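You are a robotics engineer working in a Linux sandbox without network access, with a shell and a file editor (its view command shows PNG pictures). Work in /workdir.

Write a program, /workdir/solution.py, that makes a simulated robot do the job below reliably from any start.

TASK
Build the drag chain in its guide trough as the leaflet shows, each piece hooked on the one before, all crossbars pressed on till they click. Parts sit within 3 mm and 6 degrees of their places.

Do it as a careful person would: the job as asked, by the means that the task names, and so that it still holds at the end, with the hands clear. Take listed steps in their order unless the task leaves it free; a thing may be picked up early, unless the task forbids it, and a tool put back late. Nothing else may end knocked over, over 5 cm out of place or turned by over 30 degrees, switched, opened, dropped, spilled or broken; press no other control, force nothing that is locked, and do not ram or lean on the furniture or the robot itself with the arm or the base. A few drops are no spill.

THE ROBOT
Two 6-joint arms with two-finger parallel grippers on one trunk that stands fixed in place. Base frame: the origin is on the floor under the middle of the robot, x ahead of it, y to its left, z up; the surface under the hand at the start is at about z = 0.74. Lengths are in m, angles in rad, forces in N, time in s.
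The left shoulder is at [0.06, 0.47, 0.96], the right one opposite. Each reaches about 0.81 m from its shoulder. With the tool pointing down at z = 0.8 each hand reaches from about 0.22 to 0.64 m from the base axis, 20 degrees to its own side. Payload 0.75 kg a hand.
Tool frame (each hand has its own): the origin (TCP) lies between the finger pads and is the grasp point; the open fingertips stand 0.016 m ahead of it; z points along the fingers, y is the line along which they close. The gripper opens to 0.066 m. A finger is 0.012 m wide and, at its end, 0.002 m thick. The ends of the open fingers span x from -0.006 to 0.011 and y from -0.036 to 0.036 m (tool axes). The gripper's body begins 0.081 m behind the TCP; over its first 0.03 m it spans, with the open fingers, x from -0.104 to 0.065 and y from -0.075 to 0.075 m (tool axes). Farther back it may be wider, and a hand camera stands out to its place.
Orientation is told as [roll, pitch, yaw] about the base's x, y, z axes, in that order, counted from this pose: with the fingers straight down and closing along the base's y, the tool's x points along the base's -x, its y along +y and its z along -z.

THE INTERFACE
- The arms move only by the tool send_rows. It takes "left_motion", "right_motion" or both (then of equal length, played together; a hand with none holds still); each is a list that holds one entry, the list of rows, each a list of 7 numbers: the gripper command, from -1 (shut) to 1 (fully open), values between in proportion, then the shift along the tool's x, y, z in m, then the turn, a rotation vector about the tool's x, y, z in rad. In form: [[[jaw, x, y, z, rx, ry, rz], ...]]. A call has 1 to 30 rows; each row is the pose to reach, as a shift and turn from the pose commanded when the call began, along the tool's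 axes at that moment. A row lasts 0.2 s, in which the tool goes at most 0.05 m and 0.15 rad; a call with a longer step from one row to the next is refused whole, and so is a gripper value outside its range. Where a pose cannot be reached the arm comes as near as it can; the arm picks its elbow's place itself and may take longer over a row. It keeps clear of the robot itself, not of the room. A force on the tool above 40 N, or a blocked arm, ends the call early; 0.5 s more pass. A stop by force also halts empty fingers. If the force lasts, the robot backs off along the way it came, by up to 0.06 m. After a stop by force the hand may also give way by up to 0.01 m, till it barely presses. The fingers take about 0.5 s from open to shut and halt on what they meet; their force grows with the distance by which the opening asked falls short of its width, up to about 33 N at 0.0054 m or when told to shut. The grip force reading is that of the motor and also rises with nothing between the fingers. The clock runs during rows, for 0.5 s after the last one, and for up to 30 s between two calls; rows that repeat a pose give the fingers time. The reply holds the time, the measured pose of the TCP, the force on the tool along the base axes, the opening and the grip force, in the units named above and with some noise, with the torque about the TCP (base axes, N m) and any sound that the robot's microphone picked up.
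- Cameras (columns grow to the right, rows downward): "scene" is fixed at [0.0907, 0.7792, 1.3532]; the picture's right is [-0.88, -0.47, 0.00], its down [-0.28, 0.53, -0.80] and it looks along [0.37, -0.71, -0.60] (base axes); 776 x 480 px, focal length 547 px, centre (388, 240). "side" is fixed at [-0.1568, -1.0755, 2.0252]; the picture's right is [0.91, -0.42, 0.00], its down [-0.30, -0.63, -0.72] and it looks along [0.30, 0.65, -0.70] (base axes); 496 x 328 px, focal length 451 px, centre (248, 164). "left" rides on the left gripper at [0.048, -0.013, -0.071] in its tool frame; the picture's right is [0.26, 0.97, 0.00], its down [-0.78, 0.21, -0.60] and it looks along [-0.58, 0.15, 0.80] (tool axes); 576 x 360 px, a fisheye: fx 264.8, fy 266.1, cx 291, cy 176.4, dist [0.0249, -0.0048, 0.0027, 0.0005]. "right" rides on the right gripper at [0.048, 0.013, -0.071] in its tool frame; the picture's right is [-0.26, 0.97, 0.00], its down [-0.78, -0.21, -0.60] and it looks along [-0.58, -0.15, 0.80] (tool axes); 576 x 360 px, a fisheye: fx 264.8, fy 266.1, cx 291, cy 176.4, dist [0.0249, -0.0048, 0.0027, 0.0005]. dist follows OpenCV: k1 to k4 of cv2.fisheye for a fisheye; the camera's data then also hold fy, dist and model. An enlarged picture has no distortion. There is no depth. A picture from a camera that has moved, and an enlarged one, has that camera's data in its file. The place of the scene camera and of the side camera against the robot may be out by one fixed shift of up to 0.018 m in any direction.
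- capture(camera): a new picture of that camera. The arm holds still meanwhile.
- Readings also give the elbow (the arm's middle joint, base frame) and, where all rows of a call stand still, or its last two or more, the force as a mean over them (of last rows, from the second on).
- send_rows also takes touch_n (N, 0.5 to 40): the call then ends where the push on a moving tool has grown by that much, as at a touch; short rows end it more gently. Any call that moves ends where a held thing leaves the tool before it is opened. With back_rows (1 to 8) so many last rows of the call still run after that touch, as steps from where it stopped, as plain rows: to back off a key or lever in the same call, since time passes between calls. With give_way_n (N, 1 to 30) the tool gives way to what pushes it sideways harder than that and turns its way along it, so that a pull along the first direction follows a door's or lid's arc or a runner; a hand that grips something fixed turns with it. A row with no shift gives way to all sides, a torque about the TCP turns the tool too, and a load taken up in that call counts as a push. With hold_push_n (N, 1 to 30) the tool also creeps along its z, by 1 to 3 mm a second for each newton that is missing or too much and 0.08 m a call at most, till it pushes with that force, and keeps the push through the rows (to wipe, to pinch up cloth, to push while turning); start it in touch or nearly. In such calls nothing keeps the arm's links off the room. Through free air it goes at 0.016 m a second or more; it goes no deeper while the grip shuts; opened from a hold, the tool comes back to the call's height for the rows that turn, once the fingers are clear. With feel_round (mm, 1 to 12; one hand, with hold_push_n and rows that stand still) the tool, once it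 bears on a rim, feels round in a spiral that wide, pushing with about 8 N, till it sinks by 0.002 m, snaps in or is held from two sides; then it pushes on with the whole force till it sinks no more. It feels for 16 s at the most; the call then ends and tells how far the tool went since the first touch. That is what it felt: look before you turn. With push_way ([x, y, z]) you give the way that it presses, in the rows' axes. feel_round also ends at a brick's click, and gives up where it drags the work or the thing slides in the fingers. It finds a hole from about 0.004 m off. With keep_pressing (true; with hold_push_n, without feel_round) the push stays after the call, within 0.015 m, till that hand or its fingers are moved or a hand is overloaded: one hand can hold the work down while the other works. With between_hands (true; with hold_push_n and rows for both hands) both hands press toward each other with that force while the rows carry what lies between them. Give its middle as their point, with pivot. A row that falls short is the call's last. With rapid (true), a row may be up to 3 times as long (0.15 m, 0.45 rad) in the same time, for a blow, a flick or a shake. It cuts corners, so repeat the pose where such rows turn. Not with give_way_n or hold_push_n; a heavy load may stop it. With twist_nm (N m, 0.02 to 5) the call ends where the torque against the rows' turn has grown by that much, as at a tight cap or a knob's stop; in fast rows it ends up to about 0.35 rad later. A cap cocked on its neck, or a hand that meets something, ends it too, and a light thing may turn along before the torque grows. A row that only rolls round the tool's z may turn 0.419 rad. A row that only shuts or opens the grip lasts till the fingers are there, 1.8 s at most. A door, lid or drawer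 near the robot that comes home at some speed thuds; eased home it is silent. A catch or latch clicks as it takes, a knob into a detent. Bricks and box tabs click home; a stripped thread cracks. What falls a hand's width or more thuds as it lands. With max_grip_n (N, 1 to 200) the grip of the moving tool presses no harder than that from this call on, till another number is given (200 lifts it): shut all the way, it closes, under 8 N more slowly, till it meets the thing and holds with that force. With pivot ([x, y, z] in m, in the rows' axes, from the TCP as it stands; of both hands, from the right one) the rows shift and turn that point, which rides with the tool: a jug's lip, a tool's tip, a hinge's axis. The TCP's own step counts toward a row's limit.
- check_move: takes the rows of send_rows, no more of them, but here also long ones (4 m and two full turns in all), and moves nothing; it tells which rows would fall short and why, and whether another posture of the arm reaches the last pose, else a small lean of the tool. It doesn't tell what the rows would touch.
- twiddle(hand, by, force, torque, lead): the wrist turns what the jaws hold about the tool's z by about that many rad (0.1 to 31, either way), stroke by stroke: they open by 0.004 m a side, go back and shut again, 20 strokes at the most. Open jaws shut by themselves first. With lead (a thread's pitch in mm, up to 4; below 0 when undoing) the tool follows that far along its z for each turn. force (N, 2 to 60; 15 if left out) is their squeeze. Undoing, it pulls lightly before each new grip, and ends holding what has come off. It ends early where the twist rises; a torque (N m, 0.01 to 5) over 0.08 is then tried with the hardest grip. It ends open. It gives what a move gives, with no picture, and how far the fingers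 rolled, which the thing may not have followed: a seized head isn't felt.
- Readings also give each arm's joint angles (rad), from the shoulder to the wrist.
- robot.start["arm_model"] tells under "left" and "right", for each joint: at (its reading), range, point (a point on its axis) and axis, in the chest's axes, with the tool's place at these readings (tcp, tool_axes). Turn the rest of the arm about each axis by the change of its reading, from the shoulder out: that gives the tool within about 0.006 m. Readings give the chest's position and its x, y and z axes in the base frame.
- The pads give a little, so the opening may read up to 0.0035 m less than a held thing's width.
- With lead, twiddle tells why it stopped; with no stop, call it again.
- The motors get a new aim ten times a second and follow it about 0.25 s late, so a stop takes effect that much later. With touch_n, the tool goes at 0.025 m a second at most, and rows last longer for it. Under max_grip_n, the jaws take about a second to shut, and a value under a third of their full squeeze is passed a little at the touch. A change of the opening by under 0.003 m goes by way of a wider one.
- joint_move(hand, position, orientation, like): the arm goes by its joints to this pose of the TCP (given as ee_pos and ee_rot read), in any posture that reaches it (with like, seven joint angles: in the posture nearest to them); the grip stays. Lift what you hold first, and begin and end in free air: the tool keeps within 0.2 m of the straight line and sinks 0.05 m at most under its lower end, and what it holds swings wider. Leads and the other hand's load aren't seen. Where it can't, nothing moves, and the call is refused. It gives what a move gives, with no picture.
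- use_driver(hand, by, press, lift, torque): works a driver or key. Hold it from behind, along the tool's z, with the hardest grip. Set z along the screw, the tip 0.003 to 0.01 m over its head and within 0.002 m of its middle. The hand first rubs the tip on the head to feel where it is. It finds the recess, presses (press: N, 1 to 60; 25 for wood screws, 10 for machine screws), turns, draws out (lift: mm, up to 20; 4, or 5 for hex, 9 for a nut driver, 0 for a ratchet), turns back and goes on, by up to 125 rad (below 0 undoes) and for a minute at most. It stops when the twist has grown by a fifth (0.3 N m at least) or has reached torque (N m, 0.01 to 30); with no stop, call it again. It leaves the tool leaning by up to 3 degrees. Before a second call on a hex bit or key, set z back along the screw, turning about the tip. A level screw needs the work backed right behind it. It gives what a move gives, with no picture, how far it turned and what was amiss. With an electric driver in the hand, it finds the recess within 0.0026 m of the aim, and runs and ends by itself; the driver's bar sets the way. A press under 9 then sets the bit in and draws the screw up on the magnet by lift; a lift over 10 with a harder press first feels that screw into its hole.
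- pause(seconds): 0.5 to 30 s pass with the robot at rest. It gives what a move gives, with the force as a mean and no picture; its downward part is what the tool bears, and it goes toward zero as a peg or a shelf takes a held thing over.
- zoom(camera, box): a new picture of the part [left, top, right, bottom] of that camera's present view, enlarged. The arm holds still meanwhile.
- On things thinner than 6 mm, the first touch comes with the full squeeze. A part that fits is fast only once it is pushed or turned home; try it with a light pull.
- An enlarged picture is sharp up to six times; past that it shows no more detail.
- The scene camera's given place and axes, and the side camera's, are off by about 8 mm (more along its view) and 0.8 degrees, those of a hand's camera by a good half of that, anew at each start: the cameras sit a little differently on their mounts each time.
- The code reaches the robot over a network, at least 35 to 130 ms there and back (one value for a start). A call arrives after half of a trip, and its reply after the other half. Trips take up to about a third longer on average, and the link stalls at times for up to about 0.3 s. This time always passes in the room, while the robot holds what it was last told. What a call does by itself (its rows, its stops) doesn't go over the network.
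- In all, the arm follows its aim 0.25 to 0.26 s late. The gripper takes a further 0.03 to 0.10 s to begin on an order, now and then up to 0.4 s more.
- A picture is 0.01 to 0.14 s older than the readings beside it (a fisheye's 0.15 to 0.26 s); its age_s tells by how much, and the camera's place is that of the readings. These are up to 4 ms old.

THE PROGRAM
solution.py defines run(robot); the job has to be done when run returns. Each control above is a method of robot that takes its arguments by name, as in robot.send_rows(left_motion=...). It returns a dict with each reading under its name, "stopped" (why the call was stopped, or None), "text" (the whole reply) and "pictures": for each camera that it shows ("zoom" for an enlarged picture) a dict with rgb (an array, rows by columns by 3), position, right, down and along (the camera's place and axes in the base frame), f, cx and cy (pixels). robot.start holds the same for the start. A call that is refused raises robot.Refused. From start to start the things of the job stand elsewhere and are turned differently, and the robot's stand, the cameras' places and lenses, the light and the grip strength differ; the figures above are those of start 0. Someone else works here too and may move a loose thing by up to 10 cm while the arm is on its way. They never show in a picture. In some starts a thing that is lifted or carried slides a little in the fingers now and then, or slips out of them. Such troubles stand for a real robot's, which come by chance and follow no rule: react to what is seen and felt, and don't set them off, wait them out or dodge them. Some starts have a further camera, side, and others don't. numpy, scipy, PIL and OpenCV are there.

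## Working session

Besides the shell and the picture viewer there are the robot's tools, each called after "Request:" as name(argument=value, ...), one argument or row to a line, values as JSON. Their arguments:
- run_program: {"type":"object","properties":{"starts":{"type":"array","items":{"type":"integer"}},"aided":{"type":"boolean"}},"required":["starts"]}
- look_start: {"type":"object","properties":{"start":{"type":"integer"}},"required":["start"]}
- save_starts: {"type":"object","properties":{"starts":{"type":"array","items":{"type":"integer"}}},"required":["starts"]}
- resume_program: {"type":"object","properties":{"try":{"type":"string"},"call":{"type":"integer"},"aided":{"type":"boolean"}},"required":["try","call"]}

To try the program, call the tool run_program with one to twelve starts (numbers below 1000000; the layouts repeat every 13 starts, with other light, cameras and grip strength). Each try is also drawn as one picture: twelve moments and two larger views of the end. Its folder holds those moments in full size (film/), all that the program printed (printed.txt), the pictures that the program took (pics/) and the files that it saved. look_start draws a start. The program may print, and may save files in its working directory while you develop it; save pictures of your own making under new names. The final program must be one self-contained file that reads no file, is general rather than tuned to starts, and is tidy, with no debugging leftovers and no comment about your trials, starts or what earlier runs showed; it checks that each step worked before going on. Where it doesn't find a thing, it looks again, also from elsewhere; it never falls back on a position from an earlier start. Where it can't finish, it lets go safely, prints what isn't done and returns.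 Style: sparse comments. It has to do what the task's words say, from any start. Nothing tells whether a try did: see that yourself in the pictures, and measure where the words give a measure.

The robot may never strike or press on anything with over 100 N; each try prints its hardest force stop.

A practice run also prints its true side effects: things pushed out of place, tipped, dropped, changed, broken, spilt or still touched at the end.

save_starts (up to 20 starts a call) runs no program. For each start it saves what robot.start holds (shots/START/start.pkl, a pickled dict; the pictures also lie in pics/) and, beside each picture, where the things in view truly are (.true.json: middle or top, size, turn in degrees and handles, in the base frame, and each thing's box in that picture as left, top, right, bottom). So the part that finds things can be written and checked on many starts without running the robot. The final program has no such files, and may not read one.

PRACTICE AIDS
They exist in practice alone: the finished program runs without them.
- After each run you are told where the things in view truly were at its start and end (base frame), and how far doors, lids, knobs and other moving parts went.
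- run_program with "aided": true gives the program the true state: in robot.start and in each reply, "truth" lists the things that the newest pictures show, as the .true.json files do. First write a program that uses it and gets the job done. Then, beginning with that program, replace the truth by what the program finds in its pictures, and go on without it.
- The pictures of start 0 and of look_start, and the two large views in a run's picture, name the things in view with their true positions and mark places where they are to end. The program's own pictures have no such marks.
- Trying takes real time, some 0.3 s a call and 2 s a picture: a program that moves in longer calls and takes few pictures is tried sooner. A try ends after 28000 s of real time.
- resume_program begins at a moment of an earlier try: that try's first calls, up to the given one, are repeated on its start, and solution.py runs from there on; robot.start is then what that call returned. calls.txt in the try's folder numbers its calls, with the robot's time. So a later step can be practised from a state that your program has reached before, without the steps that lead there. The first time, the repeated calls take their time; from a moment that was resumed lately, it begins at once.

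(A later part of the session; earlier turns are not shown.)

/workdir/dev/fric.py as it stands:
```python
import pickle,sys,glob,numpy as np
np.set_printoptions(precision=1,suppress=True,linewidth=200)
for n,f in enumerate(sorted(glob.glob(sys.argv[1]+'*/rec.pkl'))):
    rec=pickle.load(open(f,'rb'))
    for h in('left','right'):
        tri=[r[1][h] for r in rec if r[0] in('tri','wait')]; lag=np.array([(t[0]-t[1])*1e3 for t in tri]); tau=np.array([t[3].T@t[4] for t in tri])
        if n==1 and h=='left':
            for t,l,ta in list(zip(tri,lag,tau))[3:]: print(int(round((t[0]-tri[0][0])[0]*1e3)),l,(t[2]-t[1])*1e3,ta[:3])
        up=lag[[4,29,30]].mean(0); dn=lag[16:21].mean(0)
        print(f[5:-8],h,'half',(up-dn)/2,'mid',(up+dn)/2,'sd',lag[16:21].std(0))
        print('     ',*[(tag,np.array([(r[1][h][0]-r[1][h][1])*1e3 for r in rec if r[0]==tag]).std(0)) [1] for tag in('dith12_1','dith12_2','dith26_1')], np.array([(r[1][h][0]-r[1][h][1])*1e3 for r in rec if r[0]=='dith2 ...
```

Request:
run_program(
  starts=[1,6,7],
)

```text
start 1: the program ran to its end; ended at 156 s after 70 calls; force stops 0; side effects: none; picture: runs/007_start1/film.png
truly, at the start (base frame, m): blue anchor bracket middle [0.606, 0.098, 0.767], turned 9.0 degrees; orange end bracket middle [0.582, -0.055, 0.767], turned -92.0 degrees; loose chain link middle [0.338, 0.403, 0.767], turned -14.0 degrees; loose chain link middle [0.47, 0.329, 0.767], turned 14.0 degrees; loose chain link middle [0.617, 0.383, 0.767], turned -113.0 degrees; loose chain link middle [0.371, -0.219, 0.767], turned 143.0 degrees; loose chain link middle [0.559, -0.388, 0.762], turned 64.0 degrees; loose chain link middle [0.627, -0.268, 0.767], turned 164.0 degrees; white crossbar middle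 [0.383, 0.257, 0.76], turned 11.0 degrees; white crossbar middle [0.369, 0.193, 0.76], turned 59.0 degrees; white crossbar middle [0.559, 0.225, 0.76], turned -65.0 degrees; white crossbar middle [0.397, 0.11, 0.76], turned 61.0 degrees; white crossbar middle [0.625, -0.139, 0.755], turned -89.0 degrees; white crossbar middle [0.404, -0.132, 0.76], turned -54.0 degrees; guide trough middle [0.482, 0.035, 0.76], turned -90.0 degrees; chain kit board middle [0.47, 0.035, 0.745], turned -90.0 degrees
truly, at the end (base frame, m): blue anchor bracket middle [0.606, 0.098, 0.767], turned 9.0 degrees; orange end bracket middle [0.582, -0.055, 0.767], turned -92.0 degrees; loose chain link middle [0.338, 0.403, 0.767], turned -14.0 degrees; loose chain link middle [0.47, 0.329, 0.767], turned 14.0 degrees; loose chain link middle [0.617, 0.383, 0.767], turned -113.0 degrees; loose chain link middle [0.371, -0.219, 0.767], turned 143.0 degrees; loose chain link middle [0.559, -0.388, 0.762], turned 64.0 degrees; loose chain link middle [0.627, -0.268, 0.767], turned 164.0 degrees; white crossbar middle [0.383, 0.257, 0.76], turned 11.0 degrees; white crossbar middle [0.369, 0.193, 0.76], turned 59.0 degrees; white crossbar middle [0.559, 0.225, 0.76], turned -65.0 degrees; white crossbar middle [0.397, 0.11, 0.76], turned 61.0 degrees; white crossbar middle [0.625, -0.139, 0.755], turned -89.0 degrees; white crossbar middle [0.404, -0.132, 0.76], turned -54.0 degrees; guide trough middle [0.482, 0.035, 0.76], turned -90.0 degrees; chain kit board middle [0.47, 0.035, 0.745], turned -90.0 degrees

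start 6: the program ran to its end; ended at 162 s after 70 calls; force stops 0; side effects: none; picture: runs/007_start6/film.png
truly, at the start (base frame, m): blue anchor bracket middle [0.532, -0.024, 0.767], turned -87.0 degrees; orange end bracket middle [0.559, -0.118, 0.767], turned -175.0 degrees; loose chain link middle [0.301, 0.152, 0.767], turned 159.0 degrees; loose chain link middle [0.425, 0.2, 0.767], turned -95.0 degrees; loose chain link middle [0.557, 0.233, 0.767], turned -27.0 degrees; loose chain link middle [0.301, -0.458, 0.767], turned -7.0 degrees; loose chain link middle [0.282, -0.29, 0.767], turned -82.0 degrees; loose chain link middle [0.587, -0.438, 0.764], turned -8.0 degrees; white crossbar middle [0.42, 0.28, 0.755], turned -124.0 degrees; white crossbar middle [0.501, 0.065, 0.76], turned -12.0 degrees; white crossbar middle [0.316, -0.002, 0.76], turned -25.0 degrees; white crossbar middle [0.509, -0.364, 0.76], turned -11.0 degrees; white crossbar middle [0.376, -0.235, 0.76], turned -176.0 degrees; white crossbar middle [0.37, -0.468, 0.76], turned 10.0 degrees; guide trough middle [0.432, -0.115, 0.76], turned -90.0 degrees; chain kit board middle [0.42, -0.115, 0.745], turned -90.0 degrees
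truly, at the end (base frame, m): blue anchor bracket middle [0.532, -0.024, 0.767], turned -87.0 degrees; orange end bracket middle [0.559, -0.118, 0.767], turned -175.0 degrees; loose chain link middle [0.301, 0.152, 0.767], turned 159.0 degrees; loose chain link middle [0.425, 0.2, 0.767], turned -95.0 degrees; loose chain link middle [0.557, 0.233, 0.767], turned -27.0 degrees; loose chain link middle [0.301, -0.458, 0.767], turned -7.0 degrees; loose chain link middle [0.282, -0.29, 0.767], turned -82.0 degrees; loose chain link middle [0.587, -0.438, 0.764], turned -8.0 degrees; white crossbar middle [0.42, 0.28, 0.755], turned -124.0 degrees; white crossbar middle [0.501, 0.065, 0.76], turned -12.0 degrees; white crossbar middle [0.316, -0.002, 0.76], turned -25.0 degrees; white crossbar middle [0.509, -0.364, 0.76], turned -11.0 degrees; white crossbar middle [0.376, -0.235, 0.76], turned -176.0 degrees; white crossbar middle [0.37, -0.468, 0.76], turned 10.0 degrees; guide trough middle [0.432, -0.115, 0.76], turned -90.0 degrees; chain kit board middle [0.42, -0.115, 0.745], turned -90.0 degrees

start 7: the program ran to its end; ended at 156 s after 70 calls; force stops 0; side effects: none; picture: runs/007_start7/film.png
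truly, at the start (base frame, m): blue anchor bracket middle [0.591, 0.23, 0.767], turned -113.0 degrees; orange end bracket middle [0.595, -0.016, 0.767], turned -134.0 degrees; loose chain link middle [0.377, 0.431, 0.766], turned 119.0 degrees; loose chain link middle [0.464, 0.393, 0.767], turned -90.0 degrees; loose chain link middle [0.546, 0.43, 0.766], turned 75.0 degrees; loose chain link middle [0.334, -0.255, 0.767], turned 44.0 degrees; loose chain link middle [0.451, -0.363, 0.765], turned -103.0 degrees; loose chain link middle [0.599, -0.369, 0.764], turned -6.0 degrees; white crossbar middle [0.346, -0.034, 0.76], turned -100.0 degrees; white crossbar middle [0.32, 0.103, 0.755], turned -80.0 degrees; white crossbar middle [0.367, 0.233, 0.76], turned -15.0 degrees; white crossbar middle [0.419, -0.153, 0.76], turned -19.0 degrees; white crossbar middle [0.599, -0.161, 0.76], turned -136.0 degrees; white crossbar middle [0.321, 0.215, 0.76], turned -3.0 degrees; guide trough middle [0.482, 0.035, 0.76], turned -90.0 degrees; chain kit board middle [0.47, 0.035, 0.745], turned -90.0 degrees
truly, at the end (base frame, m): blue anchor bracket middle [0.591, 0.23, 0.767], turned -113.0 degrees; orange end bracket middle [0.595, -0.016, 0.767], turned -134.0 degrees; loose chain link middle [0.377, 0.431, 0.766], turned 119.0 degrees; loose chain link middle [0.464, 0.393, 0.767], turned -90.0 degrees; loose chain link middle [0.546, 0.43, 0.766], turned 75.0 degrees; loose chain link middle [0.334, -0.255, 0.767], turned 44.0 degrees; loose chain link middle [0.451, -0.363, 0.765], turned -103.0 degrees; loose chain link middle [0.599, -0.369, 0.764], turned -6.0 degrees; white crossbar middle [0.346, -0.034, 0.76], turned -100.0 degrees; white crossbar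 middle [0.32, 0.103, 0.755], turned -80.0 degrees; white crossbar middle [0.367, 0.233, 0.76], turned -15.0 degrees; white crossbar middle [0.419, -0.153, 0.76], turned -19.0 degrees; white crossbar middle [0.599, -0.161, 0.76], turned -136.0 degrees; white crossbar middle [0.321, 0.215, 0.76], turned -3.0 degrees; guide trough middle [0.482, 0.035, 0.76], turned -90.0 degrees; chain kit board middle [0.47, 0.035, 0.745], turned -90.0 degrees
```

```bash
cd /workdir && python3 dev/fric.py runs/007 | tr -s ' '
```

```text
007_start1 left half [ 0.7 15.3 -0.6 3.7 5.4 -0.2] mid [ 0.1 -7. 1.4 -6.1 -1.4 1.6] sd [0.8 1.4 1.9 1.9 2.8 1.1]
 [1. 3.2 4.7 0.7 3.5 1.1] [0.7 1.9 3.4 1.2 2.5 2.8] [1.6 2.5 3.5 1.3 2.2 3.2] [-0.3 -8.5 1. -6.6 -2.6 1.6]
007_start1 right half [ 3.1 14.6 4.1 2.4 0.7 2.8] mid [-0.1 -7.6 4.2 -8.1 -1.8 2.7] sd [0.4 2.5 2.6 1.8 2.6 3.1]
 [0.8 2.1 3.3 0.9 3.8 2.1] [0.6 2.7 3.5 1.4 3.3 2.9] [0.9 3.7 4.2 1.7 3.2 2.4] [ 0.2 -9.7 3.7 -8.2 -4.5 4.5]
24 [ 4.4 3.4 10.5 -10.9 -0.2 8.8] [ 0.1 0.2 -0.8 1.3 0.3 -2.4] [ 0.1 -0.6 -0.6]
32 [ 0.7 5.7 9.7 -2.6 2.5 10.6] [-0.6 -0.5 -0.7 1.6 0. 0.4] [-0.1 -0.6 -0.4]
28 [ -2.4 1. 5.7 -10.4 -2.1 7.2] [ 0.4 0.8 -0.7 -1.2 -0.6 0.9] [ 0.1 -0.6 -0.7]
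24 [ -1.5 -2.8 2.1 -12.6 -6.6 5.2] [-0.8 1. -0.2 -0.4 -1. -1. ] [0. 0.1 0.7]
20 [ -1.7 -6.6 -2.3 -12.6 -1.8 3.6] [ 0.1 1.1 -0.7 -0.4 0.7 0.4] [-0.1 0.1 0.2]
16 [ -0.8 -10. -5.4 -13.9 -4.1 1.4] [-0.1 1.8 -1.8 0.3 0.4 0.2] [0.4 0.4 0.7]
12 [ -2.5 -15.1 -2.5 -12.8 -7.4 -2.4] [ 0.3 0.7 0.1 -1.6 -1.9 0.4] [0.2 0.7 0.7]
8 [ 0.3 -17.9 -3.8 -15.7 -8.4 9. ] [ 0. 1.8 -0.2 -0.5 1.2 -0.2] [-0.2 0.3 0.3]
4 [ -0.5 -21.9 -6. -17.6 -5.9 6.5] [-0.7 -0.2 -0.3 0.7 -1.4 1.3] [-0.2 0.8 0.3]
0 [ 0.8 -23.6 -3.5 -17.8 -6.6 5.3] [-0.4 -0.8 1.1 0.4 -1.1 -0.9] [-0. 0.8 0.1]
-4 [ 0. -23. -4.4 -12. -4.9 2.4] [-0.2 -0.2 -1.7 0.2 0.6 0.2] [ 0. 0.3 -0.4]
-8 [ -2.4 -24.2 -5.9 -12.7 -7.8 -1.4] [-0.6 -0.5 0.7 1.5 -1.2 -1.6] [-0.2 1. 0.6]
-12 [ -2.8 -22.2 -7.5 -12.7 -3.5 5.5] [ 1. -0.5 0.2 -1.5 -0. 2.3] [0.1 0.4 0.1]
-16 [ -0.7 -24.2 -4.3 -15.5 -5.7 5. ] [ 0. 0.6 0.4 -2.3 -0.2 2.8] [-0.2 0.7 0.3]
-20 [ 0.6 -24.6 -0.7 -16.6 -7.1 2. ] [ 0.3 0.2 0.9 0.6 -1.6 -1.2] [0.1 0.7 0.4]
-24 [ -1.6 -23.2 -0.1 -14. -7.3 2. ] [ 0.2 0.5 0.5 0.2 -0.7 -1.2] [ 0.1 0.9 -0. ]
-28 [ -0.3 -22.9 -5.2 -17.9 -6.4 1.1] [ 0.4 0.8 -2.6 0.3 1.1 -1.1] [ 0.4 0.5 -0.1]
-32 [ -0.4 -23. -7.4 -17.5 -2.5 7.9] [-0.7 -0.2 -0.8 -0.3 2. -1.3] [0.1 0.8 0.3]
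-28 [ 3.6 -18.3 -2.9 -11.7 -0.7 13.3] [-0.6 0.5 -0.2 -0.5 0.8 0.1] [-0.4 0.6 0.3]
-24 [ 3. -13.7 1.2 -7.4 1.5 3.6] [-0.3 1.1 -0.1 -0.2 1.1 0.4] [-0. 0.2 -0.7]
-20 [ 4.2 -10.3 0.8 -10.3 3.9 7.7] [ 1. 0.5 0.4 -1.1 -0.6 0.5] [ 0. -0. -0.6]
-16 [ 3.8 -5.8 4.7 -10.2 -4.3 7. ] [-0.5 -1. 0.4 0.1 1.2 -0.2] [-0.4 0.6 0.4]
-12 [ 1.7 -0.3 6.1 -6.2 -1.5 7. ] [ 0.4 0.5 -2.3 0. 2.1 -1.2] [ 0.2 -0.4 -0.6]
-8 [ 4.1 1.8 8.4 -8.4 -3.1 5. ] [-1.2 -1.4 2. 0.9 -2.6 -0.2] [ 0.3 -0.5 -0.6]
-4 [ 2. 6.8 2.3 -9.5 2.4 3.1] [-0.3 1.6 -1.1 0.7 0.9 -1.1] [ 0.1 -0.2 0.1]
0 [ 2.9 5.2 7. -7.1 -5.7 6.8] [-0.3 -0. -0.3 -0.9 0.9 0.6] [ 0.1 -0. 0.2]
4 [ 4.4 9.1 -0. -7.3 3.7 10.1] [-0.8 0.8 -1.4 -0.1 1.2 -0.1] [ 0. -0.2 -0.5]
8 [ 2.2 6.8 3. -6.7 -2.1 2.3] [-0. 1.6 -2.3 0.6 2.4 0.1] [ 0.1 -0.2 0.1]
8 [ 1.8 5.1 3.8 -6.1 -4. 1.6] [-0.4 -0.1 0.5 1.2 0.5 -0.6] [-0. -0.8 -0.7]
8 [ 1.9 4.8 2.5 -6.7 -3.2 2. ] [-0.4 -0.4 -0.9 0.5 -0.7 -0.3] [-0.3 -0.4 -0.2]
007_start6 left half [ 1.5 15.4 3.9 5.4 3.6 2. ] mid [ 1. -8.2 0.3 -10.9 -2.2 5.6] sd [0.7 0.7 2.8 1.4 1.8 2.5]
 [1.2 2. 1.1 1.6 2.3 2.5] [1.1 0.9 1.8 1.4 1.1 2.3] [0.5 1.2 1. 1.2 3. 1.5] [ 0.4 -8.8 -0.6 -11.7 -1.4 5.8]
007_start6 right half [ 1.2 15. 4.8 4.6 2.9 0.6] mid [ 0.4 -10.3 5.9 1.9 -6. -0.3] sd [1.2 0.8 1.2 1.9 2. 2.2]
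 [0.9 2.7 1.9 1.1 1.6 1.6] [0.4 1. 2.2 1. 2. 2.2] [0.6 1.6 1.4 1.2 3.4 1.5] [ 0.1 -10.6 5.5 0.3 -4.2 0.3]
007_start7 left half [ 2.3 13.3 8.4 1.4 -1. 3.6] mid [ 0.1 -9.1 4.9 -4.6 -1.5 2. ] sd [0.7 2. 3.7 2.8 2.5 2.9]
 [0.8 1.6 1.6 0.7 1.6 1.9] [0.8 1.3 3.6 1.1 3.1 1.3] [0.9 0.7 1.5 1.2 1.4 3.3] [-0.3 -9.6 4.9 -5. -2.9 3.3]
007_start7 right half [ 2. 14.4 5. 2.1 3.8 2.1] mid [ 0.1 -7.6 0.5 -9.8 -1.3 4.5] sd [1.1 1.9 2.1 1.8 4.1 1.6]
 [0.7 1.2 2.3 1.2 4. 1.1] [1. 2. 4.7 1.9 3.6 2.1] [0.8 3.3 2.7 1.4 3.3 1.5] [-0.2 -8.6 -1.4 -9.5 -1.3 4.6]
```

```bash
cd /workdir; ls; ls src dev runs; wc -l src/* dev/*.py; cat src/a_geom.py src/b_shape.py
```

```text
dev
pics
runs
shots
solution.py
src
start0
dev:
base0.py
common.py
field.pkl
field.py
fingerfit.py
fric.py
measure.py
mos.py
mounts.pkl
pm.py

runs:
002_start1
003_start1
004_start1
005_start10
006_start3
006_start6
006_start9
007_start1
007_start6
007_start7

src:
a_geom.py
b_shape.py
c_models.py
d_view.py
e_kin.py
   77 src/a_geom.py
   95 src/b_shape.py
   99 src/c_models.py
  147 src/d_view.py
   45 src/e_kin.py
   25 dev/base0.py
   18 dev/common.py
   48 dev/field.py
   55 dev/fingerfit.py
   11 dev/fric.py
   66 dev/measure.py
   11 dev/mos.py
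   52 dev/pm.py
  749 total
"""Builds the drag chain: anchor, links, end bracket, then the crossbars.

Poses are 4x4 matrices. Things are located by fitting edge models to pictures.
"""
from functools import cached_property

import cv2
import numpy as np
from scipy.spatial.transform import Rotation

MM = 0.001
DEG = np.pi / 180
UP = np.array([0.0, 0.0, 1.0])
HANDS = ("left", "right")


# ---------------------------------------------------------------- poses

def pose(position=(0, 0, 0), rotation=None):
    T = np.eye(4)
    T[:3, 3] = position
    if rotation is not None:
        T[:3, :3] = rotation
    return T


def rot(vector):
    return cv2.Rodrigues(np.array(vector, float))[0]


def rotvec(R):
    return Rotation.from_matrix(R[:3, :3]).as_rotvec()


def shift(x=0.0, y=0.0, z=0.0):
    return pose((x, y, z))


def turn(x=0.0, y=0.0, z=0.0):
    return pose(rotation=rot((x, y, z)))


def inv(T):
    return pose(-T[:3, :3].T @ T[:3, 3], T[:3, :3].T)


def apply(T, points):
    return np.asarray(points) @ T[:3, :3].T + T[:3, 3]


def nudged(T, step):
    """T shifted by step[:3] and turned about its own origin by step[3:], in outer axes."""
    return pose(T[:3, 3] + step[:3], rot(step[3:]) @ T[:3, :3])


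def offset(goal, T):
    """The step that nudges T to goal."""
    return np.r_[goal[:3, 3] - T[:3, 3], rotvec(goal[:3, :3] @ T[:3, :3].T)]


def norm(v):
    return np.linalg.norm(v, axis=-1)


def unit(v):
    v = np.asarray(v, float)
    return v / np.maximum(norm(v), 1e-12)[..., None]


def dot(a, b):
    return np.einsum("...i,...i->...", a, b)


def heading(T):
    return np.arctan2(T[1, 0], T[0, 0])


# ---------------------------------------------------------------- shapes

class Shape:
    """Points along a body's edges, and convex solids that tell what it hides. Built in mm."""

    def __init__(self, spacing=1.5):
        self.spacing = spacing
        self.rows, self.solids, self.hulls = [], [], []

    def edge(self, a, b, normal1, normal2, bevel):
        count = max(1, int(round(norm(b - a) / self.spacing)))
        core = -bevel * (normal1 + normal2) / (1 + normal1 @ normal2)
        for s in (np.arange(count) + 0.5) / count:
            self.rows.append([*(a + s * (b - a) + core) * MM, *unit(b - a), *normal1, *normal2, bevel * MM])

    def loft(self, base, top, bevel=0.3, edges=True, solid=True, hole=False):
        """A body between two outlines with matching corners."""
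        base, top = np.array(base, float), np.array(top, float)
        area = np.cross(base, np.roll(base, -1, 0)).sum(0)
        if area @ (top.mean(0) - base.mean(0)) < 0:
            base, top, area = base[::-1], top[::-1], -area
        cap = unit(area)
        sides = unit(np.cross(np.roll(base, -1, 0) - top, np.roll(top, -1, 0) - base))
        if hole:
            sides = -sides
        for i in range(len(base) if edges else 0):
            j = (i + 1) % len(base)
            self.edge(base[i], base[j], -cap, sides[i], bevel)
            self.edge(top[i], top[j], cap, sides[i], bevel)
            if sides[i - 1] @ (base[j] - base[i]) < -1e-6:
                self.edge(base[i], top[i], sides[i - 1], sides[i], bevel)
        if solid and not hole:
            normals = np.vstack([sides, cap, -cap])
            self.solids.append(np.c_[normals, dot(normals, np.vstack([base, top[0], base[0]])) * MM])
            self.hulls.append(np.vstack([base, top]) * MM)

    def prism(self, outline, axis, low, high, **options):
        outline = np.array(outline, float)
        self.loft(np.insert(outline, axis, low, 1), np.insert(outline, axis, high, 1), **options)

    def box(self, xs, ys, zs, **options):
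        self.prism([(xs[0], ys[0]), (xs[1], ys[0]), (xs[1], ys[1]), (xs[0], ys[1])], 2, *zs, **options)

    def done(self):
        rows = np.array(self.rows)
        self.points, self.tangents, self.normal1, self.normal2 = (rows[:, i:i + 3] for i in (0, 3, 6, 9))
        self.bevel = rows[:, 12]
        self.sharp = dot(self.normal1, self.normal2) < 0.8
        self.planes = np.vstack(self.solids)
        self.first_plane = np.cumsum([0] + [len(s) for s in self.solids[:-1]])
        self.corners = np.vstack(self.hulls)
        self.middle = (self.corners.min(0) + self.corners.max(0)) / 2
        self.radius = norm(self.corners - self.middle).max()
        return self

    def outline(self, eye, every=1):
        """Edge points that face the eye: places, outward directions, and which are silhouettes."""
        sight = eye - self.points
        front1, front2 = dot(sight, self.normal1) > 0, dot(sight, self.normal2) > 0
        rim = front1 != front2
        index = np.flatnonzero(rim | (front1 & self.sharp))[::every]
        rim = rim[index]
        ridge = unit(self.normal1[index] + self.normal2[index])
        out = unit(np.cross(self.tangents[index], sight[index]))
        out *= np.where(dot(out, ridge) < 0, -1, 1)[:, None]
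        points = self.points[index] + self.bevel[index, None] * np.where(rim[:, None], out, ridge)
        probes = self.points[index] + (1.42 * self.bevel[index, None] + 0.1 * MM) * ridge
        seen = ~self.hides(probes, eye)
        return points[seen], out[seen], rim[seen]

    def hides(self, points, eye, margin=0.0):
        hidden = np.zeros(len(points), bool)
        sight = unit(points - eye)
        near = np.flatnonzero(norm(np.cross(sight, self.middle - eye)) < self.radius + margin)
        if len(near):
            normals, reach = self.planes[:, :3], self.planes[:, 3] + margin
            start = (normals @ points[near].T - reach[:, None]).astype(np.float32)
            slope = (normals @ eye - reach).astype(np.float32)[:, None] - start
            slope[slope == 0] = 1e-12
            crossing = -start / slope
            enter = np.maximum.reduceat(np.where(slope < 0, crossing, 0), self.first_plane)
            leave = np.minimum.reduceat(np.where(slope > 0, crossing, 1), self.first_plane)
            hidden[near] = (np.maximum(enter, 0) < np.minimum(leave, 1)).any(0)
        return hidden


def arc(u, v, radius, first, last, count):
    angles = np.radians(np.linspace(first, last, count))
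    return list(zip(u + radius * np.cos(angles), v + radius * np.sin(angles)))


def circle(u, v, radius):
    return arc(u, v, radius, 0, 337.5, 16)
```

```bash
cd /workdir; cat src/c_models.py src/d_view.py src/e_kin.py
```

```text
# Chain pieces: x runs from the hooks to the studs, z up from the underside.

PITCH = 50 * MM
PART_WIDTH = 56 * MM
LINK_COUNT = 6
ANCHOR_SEAT = shift(-172 * MM, 0, 6 * MM)
BAR_SEAT = shift(z=15 * MM)
BOARD_LOW, BOARD_HIGH = np.array([-0.39, -0.167]), np.array([0.39, 0.143])
BOARD_THICKNESS = 10 * MM
SIDES = (1, -1)


def add_body(shape, walls, floor, thickness, holes=()):
    for side in SIDES:
        shape.box(walls, (side * 19.75, side * 28), (0, 27))
    shape.box(floor, (-20.5, 20.5), (0, thickness))
    for x in holes:
        shape.prism(circle(x, 0, 3.65), 2, 0, thickness, hole=True, bevel=0.1)


def add_studs(shape):
    for side in SIDES:
        shape.prism([(7, 0), *arc(25, 17, 17, -90, 90, 11), (7, 34)], 1, side * 19.75, side * 23.4)
        shape.prism(circle(25, 17, 4.9), 1, side * 22.5, side * 28)


def add_hooks(shape):
    nose = arc(-25, 17, 17, 90, 234, 9)
    slot = [(-33.4, 2.5), (-30.4, 7.5), *arc(-25, 17, 5.4, 180, 0, 9), (-19.6, 5), (-17.6, 0)]
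    for side in SIDES:
        span = (side * 24.2, side * 28)
        shape.prism([(-7, 0), (-7, 34), *nose, *slot], 1, *span, solid=False)
        shape.box((-19.6, -7), span, (0, 34), edges=False)
        shape.prism([(-30.4, 33), *nose[2:], (-30.4, 6)], 1, *span, edges=False)
        shape.prism([(-30.4, 22.4), (-19.6, 22.4), (-19.6, 34), (-25, 34), (-30.4, 33)], 1, *span, edges=False)


def make_link():
    shape = Shape()
    add_body(shape, (-7, 7), (-7, 16), 3.7)
    add_studs(shape)
    add_hooks(shape)
    return shape.done()


def make_anchor():
    shape = Shape()
    add_body(shape, (-45.2, 7), (-45.2, 7), 4.7, holes=(-33.2, -14.2))
    add_studs(shape)
    return shape.done()


def make_end():
    shape = Shape()
    add_body(shape, (-7, 42.2), (-7, 42.2), 4.7, holes=(12.1, 30.2))
    add_hooks(shape)
    return shape.done()


def make_bar():
    shape = Shape(0.8)
    shape.box((-6.5, 6.5), (-28, 28), (12, 21), bevel=0.9)
    for side in SIDES:
        leg = [(15, 0), (16.8, 0), (19.15, 2.8), (19.15, 13), (15, 13)]
        shape.prism([(side * y, z) for y, z in leg], 0, -6.5, 6.5, bevel=0.1)
    return shape.done()


def make_kit():
    """The trough on its board."""
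    shape = Shape(2.0)
    shape.box((-228, 228), (-34.4, 34.4), (0, 6))
    for side in SIDES:
        wall = [(29, 6), (35, 6), (35, 12.3), (33.1, 15), (30.9, 15), (29, 12.3)]
        shape.prism([(side * y, z) for y, z in wall], 0, -228, 228, bevel=0.2)
    shape.spacing = 1.0
    shape.box((-228, -221), (-29, 29), (6, 20), bevel=0.6)
    for x in (-205.2, -186.2):
        shape.prism(circle(x, 0, 2.9), 2, 6.2, 18.5, bevel=0.7)
    shape.spacing = 2.5
    shape.box(*np.c_[BOARD_LOW, BOARD_HIGH] / MM, (-BOARD_THICKNESS / MM, 0), bevel=1.0)
    return shape.done()


def make_fingers(gap):
    shape = Shape(1.0)
    tip = np.array([(0, 0, 16), (10, 0, 16), (10, 1.6, 16), (0, 1.6, 16)])
    taper = np.array([(-13.3, 3.7, -36.5), (3.3, 3.7, -36.5), (7.3, 16.3, -36.5), (-9, 20, -36.5)])
    for side in SIDES:
        flip, place = np.array([1, side, 1]), (0, gap / MM / 2, 0)
        shape.loft((tip + 2.4 * taper + place) * flip, (tip + place) * flip, bevel=0.1)
        shape.box((0, 30), side * (place[1] + np.array([3, 40])), (-75, -38), edges=False)
    return shape.done()


SHAPES = {"anchor": make_anchor(), "link": make_link(), "end": make_end(), "bar": make_bar()}
KIT = make_kit()


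# ---------------------------------------------------------------- pictures

SLIDE_LIMIT = 60


class View:
    """An undistorted picture and the camera's pose as the robot tells it."""

    def __init__(self, picture):
        self.rgb = np.ascontiguousarray(picture["rgb"], np.uint8)
        self.f = picture["f"]
        self.centre = np.array([picture["cx"], picture["cy"]]) - 0.5
        axes = np.array([picture["right"], picture["down"], picture["along"]]).T
        self.told = pose(picture["position"], Rotation.from_matrix(axes).as_matrix())
        self.size = np.array(self.rgb.shape[1::-1])
        self.tone = cv2.GaussianBlur(16 * np.sqrt(self.rgb.astype(np.float32) + 8), (0, 0), 0.8)
        self.blockers = []

    def project(self, points):
        return self.f * points[..., :2] / np.maximum(points[..., 2:], 1e-3) + self.centre

    def ray(self, pixel):
        return unit(np.r_[(np.asarray(pixel) - self.centre) / self.f, 1.0])

    def inside(self, pixels, margin=3):
        return ((pixels >= margin) & (pixels <= self.size - 1 - margin)).all(-1)

    def sample(self, image, pixels):
        pixels = pixels.astype(np.float32)
        return cv2.remap(image, pixels[..., 0], pixels[..., 1], cv2.INTER_LINEAR, borderMode=cv2.BORDER_REPLICATE)

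    def visible(self, shape, T, others=(), every=1):
        """Edge points of a shape at T (camera frame): places, pixels, pixel normals, silhouette flags."""
        points, out, rim = shape.outline(inv(T)[:3, 3], every)
        points, out = apply(T, points), out @ T[:3, :3].T
        keep = (points[:, 2] > 0.02) & self.inside(self.project(points))
        points, out, rim = points[keep], out[keep], rim[keep]
        for other, place, margin in [*others, *self.blockers]:
            back = inv(place)
            keep = ~other.hides(apply(back, points), back[:3, 3], margin)
            points, out, rim = points[keep], out[keep], rim[keep]
        return points, self.project(points), unit(out[:, :2]), rim

    def edges_near(self, pixels, normals, reach, count=4):
        """Distances along each normal to the strongest like-directed edges, and their strengths."""
        steps = np.arange(-reach - 2, reach + 3)
        line = pixels[:, None] + steps[:, None] * normals[:, None]
        side = 1.5 * normals[:, None, ::-1] * (1, -1)
        left, mid, right = (self.sample(self.tone, line + k * side) for k in (-1, 0, 1))
        profile = (left + mid + right) / 3
        across = norm(profile[:, 2:] - profile[:, :-2]) / 2
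        along = norm(left - right)[:, 2:-2] / 3
        a, b, c = across[:, :-2], across[:, 1:-1], across[:, 2:]
        strength = np.where((b >= a) & (b > c) & (along < 0.6 * b), b, 0)
        best = np.argsort(-strength, axis=1)[:, :count]
        place = steps[2:-2] + 0.5 * (a - c) / np.minimum(a - 2 * b + c, -1e-6)
        return np.take_along_axis(place, best, 1).clip(-reach - 1, reach + 1), np.take_along_axis(strength, best, 1)

    @cached_property
    def edge_maps(self):
        """At half size, for eight directions: how near a clear edge of that direction is."""
        small = cv2.resize(self.tone, None, fx=0.5, fy=0.5, interpolation=cv2.INTER_AREA)
        gx, gy = cv2.Sobel(small, -1, 1, 0) / 12, cv2.Sobel(small, -1, 0, 1) / 12
        xx, yy, xy = dot(gx, gx), dot(gy, gy), dot(gx, gy)
        angle, size = 0.5 * np.arctan2(2 * xy, xx - yy), np.sqrt(xx + yy)
        grid = np.dstack(np.meshgrid(np.arange(size.shape[1]), np.arange(size.shape[0])))
        across = np.dstack([np.cos(angle), np.sin(angle)])
        crest = clarity(size) * (size >= np.maximum(self.sample(size, grid + across), self.sample(size, grid - across)))
        maps = []
        for k in range(8):
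            layer = (crest * np.cos(angle - k * np.pi / 8) ** 20).astype(np.float32)
            layer = cv2.GaussianBlur(cv2.dilate(layer, np.ones((3, 3))), (0, 0), 1.0)
            maps.append(np.pad(layer, SLIDE_LIMIT))
        return np.array(maps)

    def slide(self, pixels, normals, rim, reach):
        """The shift of these edge pixels, within reach, that matches the picture best; and how well."""
        r = int(min(reach / 2, SLIDE_LIMIT - 1))
        layers = np.round(np.arctan2(normals[:, 1], normals[:, 0]) * 8 / np.pi).astype(int) % 8
        corners = np.round(pixels / 2 - 0.25).astype(int) + SLIDE_LIMIT - r
        trust = np.where(rim, 1.0, 0.4).tolist()
        total = np.zeros((2 * r + 1, 2 * r + 1), np.float32)
        for k, (u, v), w in zip(layers.tolist(), corners.tolist(), trust):
            total += w * self.edge_maps[k, v:v + 2 * r + 1, u:u + 2 * r + 1]
        v, u = np.unravel_index(total.argmax(), total.shape)
        return 2.0 * np.array([u - r, v - r]), total[v, u] / max(sum(trust), 1)

    def slid(self, T, point, pixels):
        """T carried round the camera so that point (camera frame) moves by pixels."""
        axis = np.cross(unit(point), self.ray(self.project(point) + pixels))
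        return turn(*axis) @ T


def clarity(strength):
    excess = np.maximum(strength - 1.5, 0)
    return excess / (excess + 4)


class Fit:
    """A pose (camera frame), the share of its edges that the picture shows, and its certainty."""

    def __init__(self, T, score=0.0, count=0, information=None):
        self.T, self.score, self.count = T, score, count
        self.information = np.zeros((6, 6)) if information is None else information


def slopes(view, points, normals, origin):
    """How far each edge pixel moves along its normal for a step of the body about origin."""
    along = np.c_[normals, -dot(normals, points[:, :2]) / points[:, 2]] * (view.f / points[:, 2:])
    return np.c_[along, np.cross(points - origin, along)]


def belief(place_sd, turn_sd, axes=None):
    """Information matrix for a pose known to these deviations along the given axes."""
    axes = np.eye(3) if axes is None else axes[:3, :3]
    weights = np.r_[np.ones(3) / np.square(place_sd), np.ones(3) / np.square(turn_sd)]
    both = np.kron(np.eye(2), axes)
    return both @ np.diag(weights) @ both.T


def refine(view, shape, T, prior, reaches=(10, 5, 3), others=(), expected=None, every=1):
    """Moves T till the shape's edges lie on the picture's; prior ties it to expected."""
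    expected = T if expected is None else expected
    fit = Fit(T)
    for reach in reaches:
        points, pixels, normals, rim = view.visible(shape, T, others, every)
        if len(points) < 12:
            return Fit(T)
        places, strengths = view.edges_near(pixels, normals, reach)
        clear = clarity(strengths)
        trust = np.where(rim, 1.0, 0.5)
        body = apply(inv(T), points)
        for spread in np.geomspace(0.6 * reach, max(0.2 * reach, 0.8), 5):
            points = apply(T, body)
            misses = places - dot(view.project(points) - pixels, normals)[:, None]
            votes = clear * np.exp(-0.5 * (misses / spread) ** 2)
            votes *= (trust / (votes.sum(1) + 0.25))[:, None]
            J = slopes(view, points, normals, T[:3, 3])
            scale = every / (2.0 * spread) ** 2
            information = scale * (J.T * votes.sum(1)) @ J
            pull = scale * J.T @ (votes * misses).sum(1) + prior @ offset(expected, T)
            T = nudged(T, np.linalg.solve(information + prior, pull))
        hits = (clear * np.exp(-0.5 * (misses / 1.3) ** 2)).max(1)
        fit = Fit(T, hits @ trust / trust.sum(), len(points) * every, information)
    return fit


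# ---------------------------------------------------------------- kinematics

JOINTS = [0, 1, 3, 4, 5, 6]
TOOL_DOWN = np.diag([-1.0, 1.0, -1.0])


class Chain:
    """One arm's joints, in the base frame."""

    def __init__(self, model, chest):
        self.at = np.array(model["at"])[JOINTS]
        self.low, self.high = np.array(model["range"])[JOINTS].T
        self.points = apply(chest, np.array(model["point"])[JOINTS])
        self.axes = unit(np.array(model["axis"])[JOINTS] @ chest[:3, :3].T)
        self.tool = chest @ pose(model["tcp"], Rotation.from_matrix(np.array(model["tool_axes"]).T).as_matrix())
        self.shoulder = self.points[1]
        self.wrist = apply(inv(self.tool), self.points[4])
        self.span = norm(self.points[2] - self.shoulder) + norm(self.points[4] - self.points[2])

    def forward(self, q):
        """The tool's pose and its Jacobian."""
        T, points, axes = np.eye(4), [], []
        for point, axis, angle in zip(self.points, self.axes, q - self.at):
            points.append(apply(T, point))
            axes.append(T[:3, :3] @ axis)
            R = rot(axis * angle)
            T = T @ pose(point - R @ point, R)
        T = T @ self.tool
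        return T, np.c_[np.cross(axes, T[:3, 3] - points), axes].T

    def slack(self, T):
        """How much farther the wrist could stretch."""
        return self.span - norm(apply(T, self.wrist) - self.shoulder)

    def solve(self, T, q):
        for _ in range(30):
            reached, J = self.forward(q)
            miss = offset(T, reached)
            if norm(miss) < 1e-5:
                break
            step = np.linalg.solve(J.T @ J + 1e-6 * np.eye(6), J.T @ miss)
            q = q + step * min(1, 0.5 / np.abs(step).max())
        return q
```

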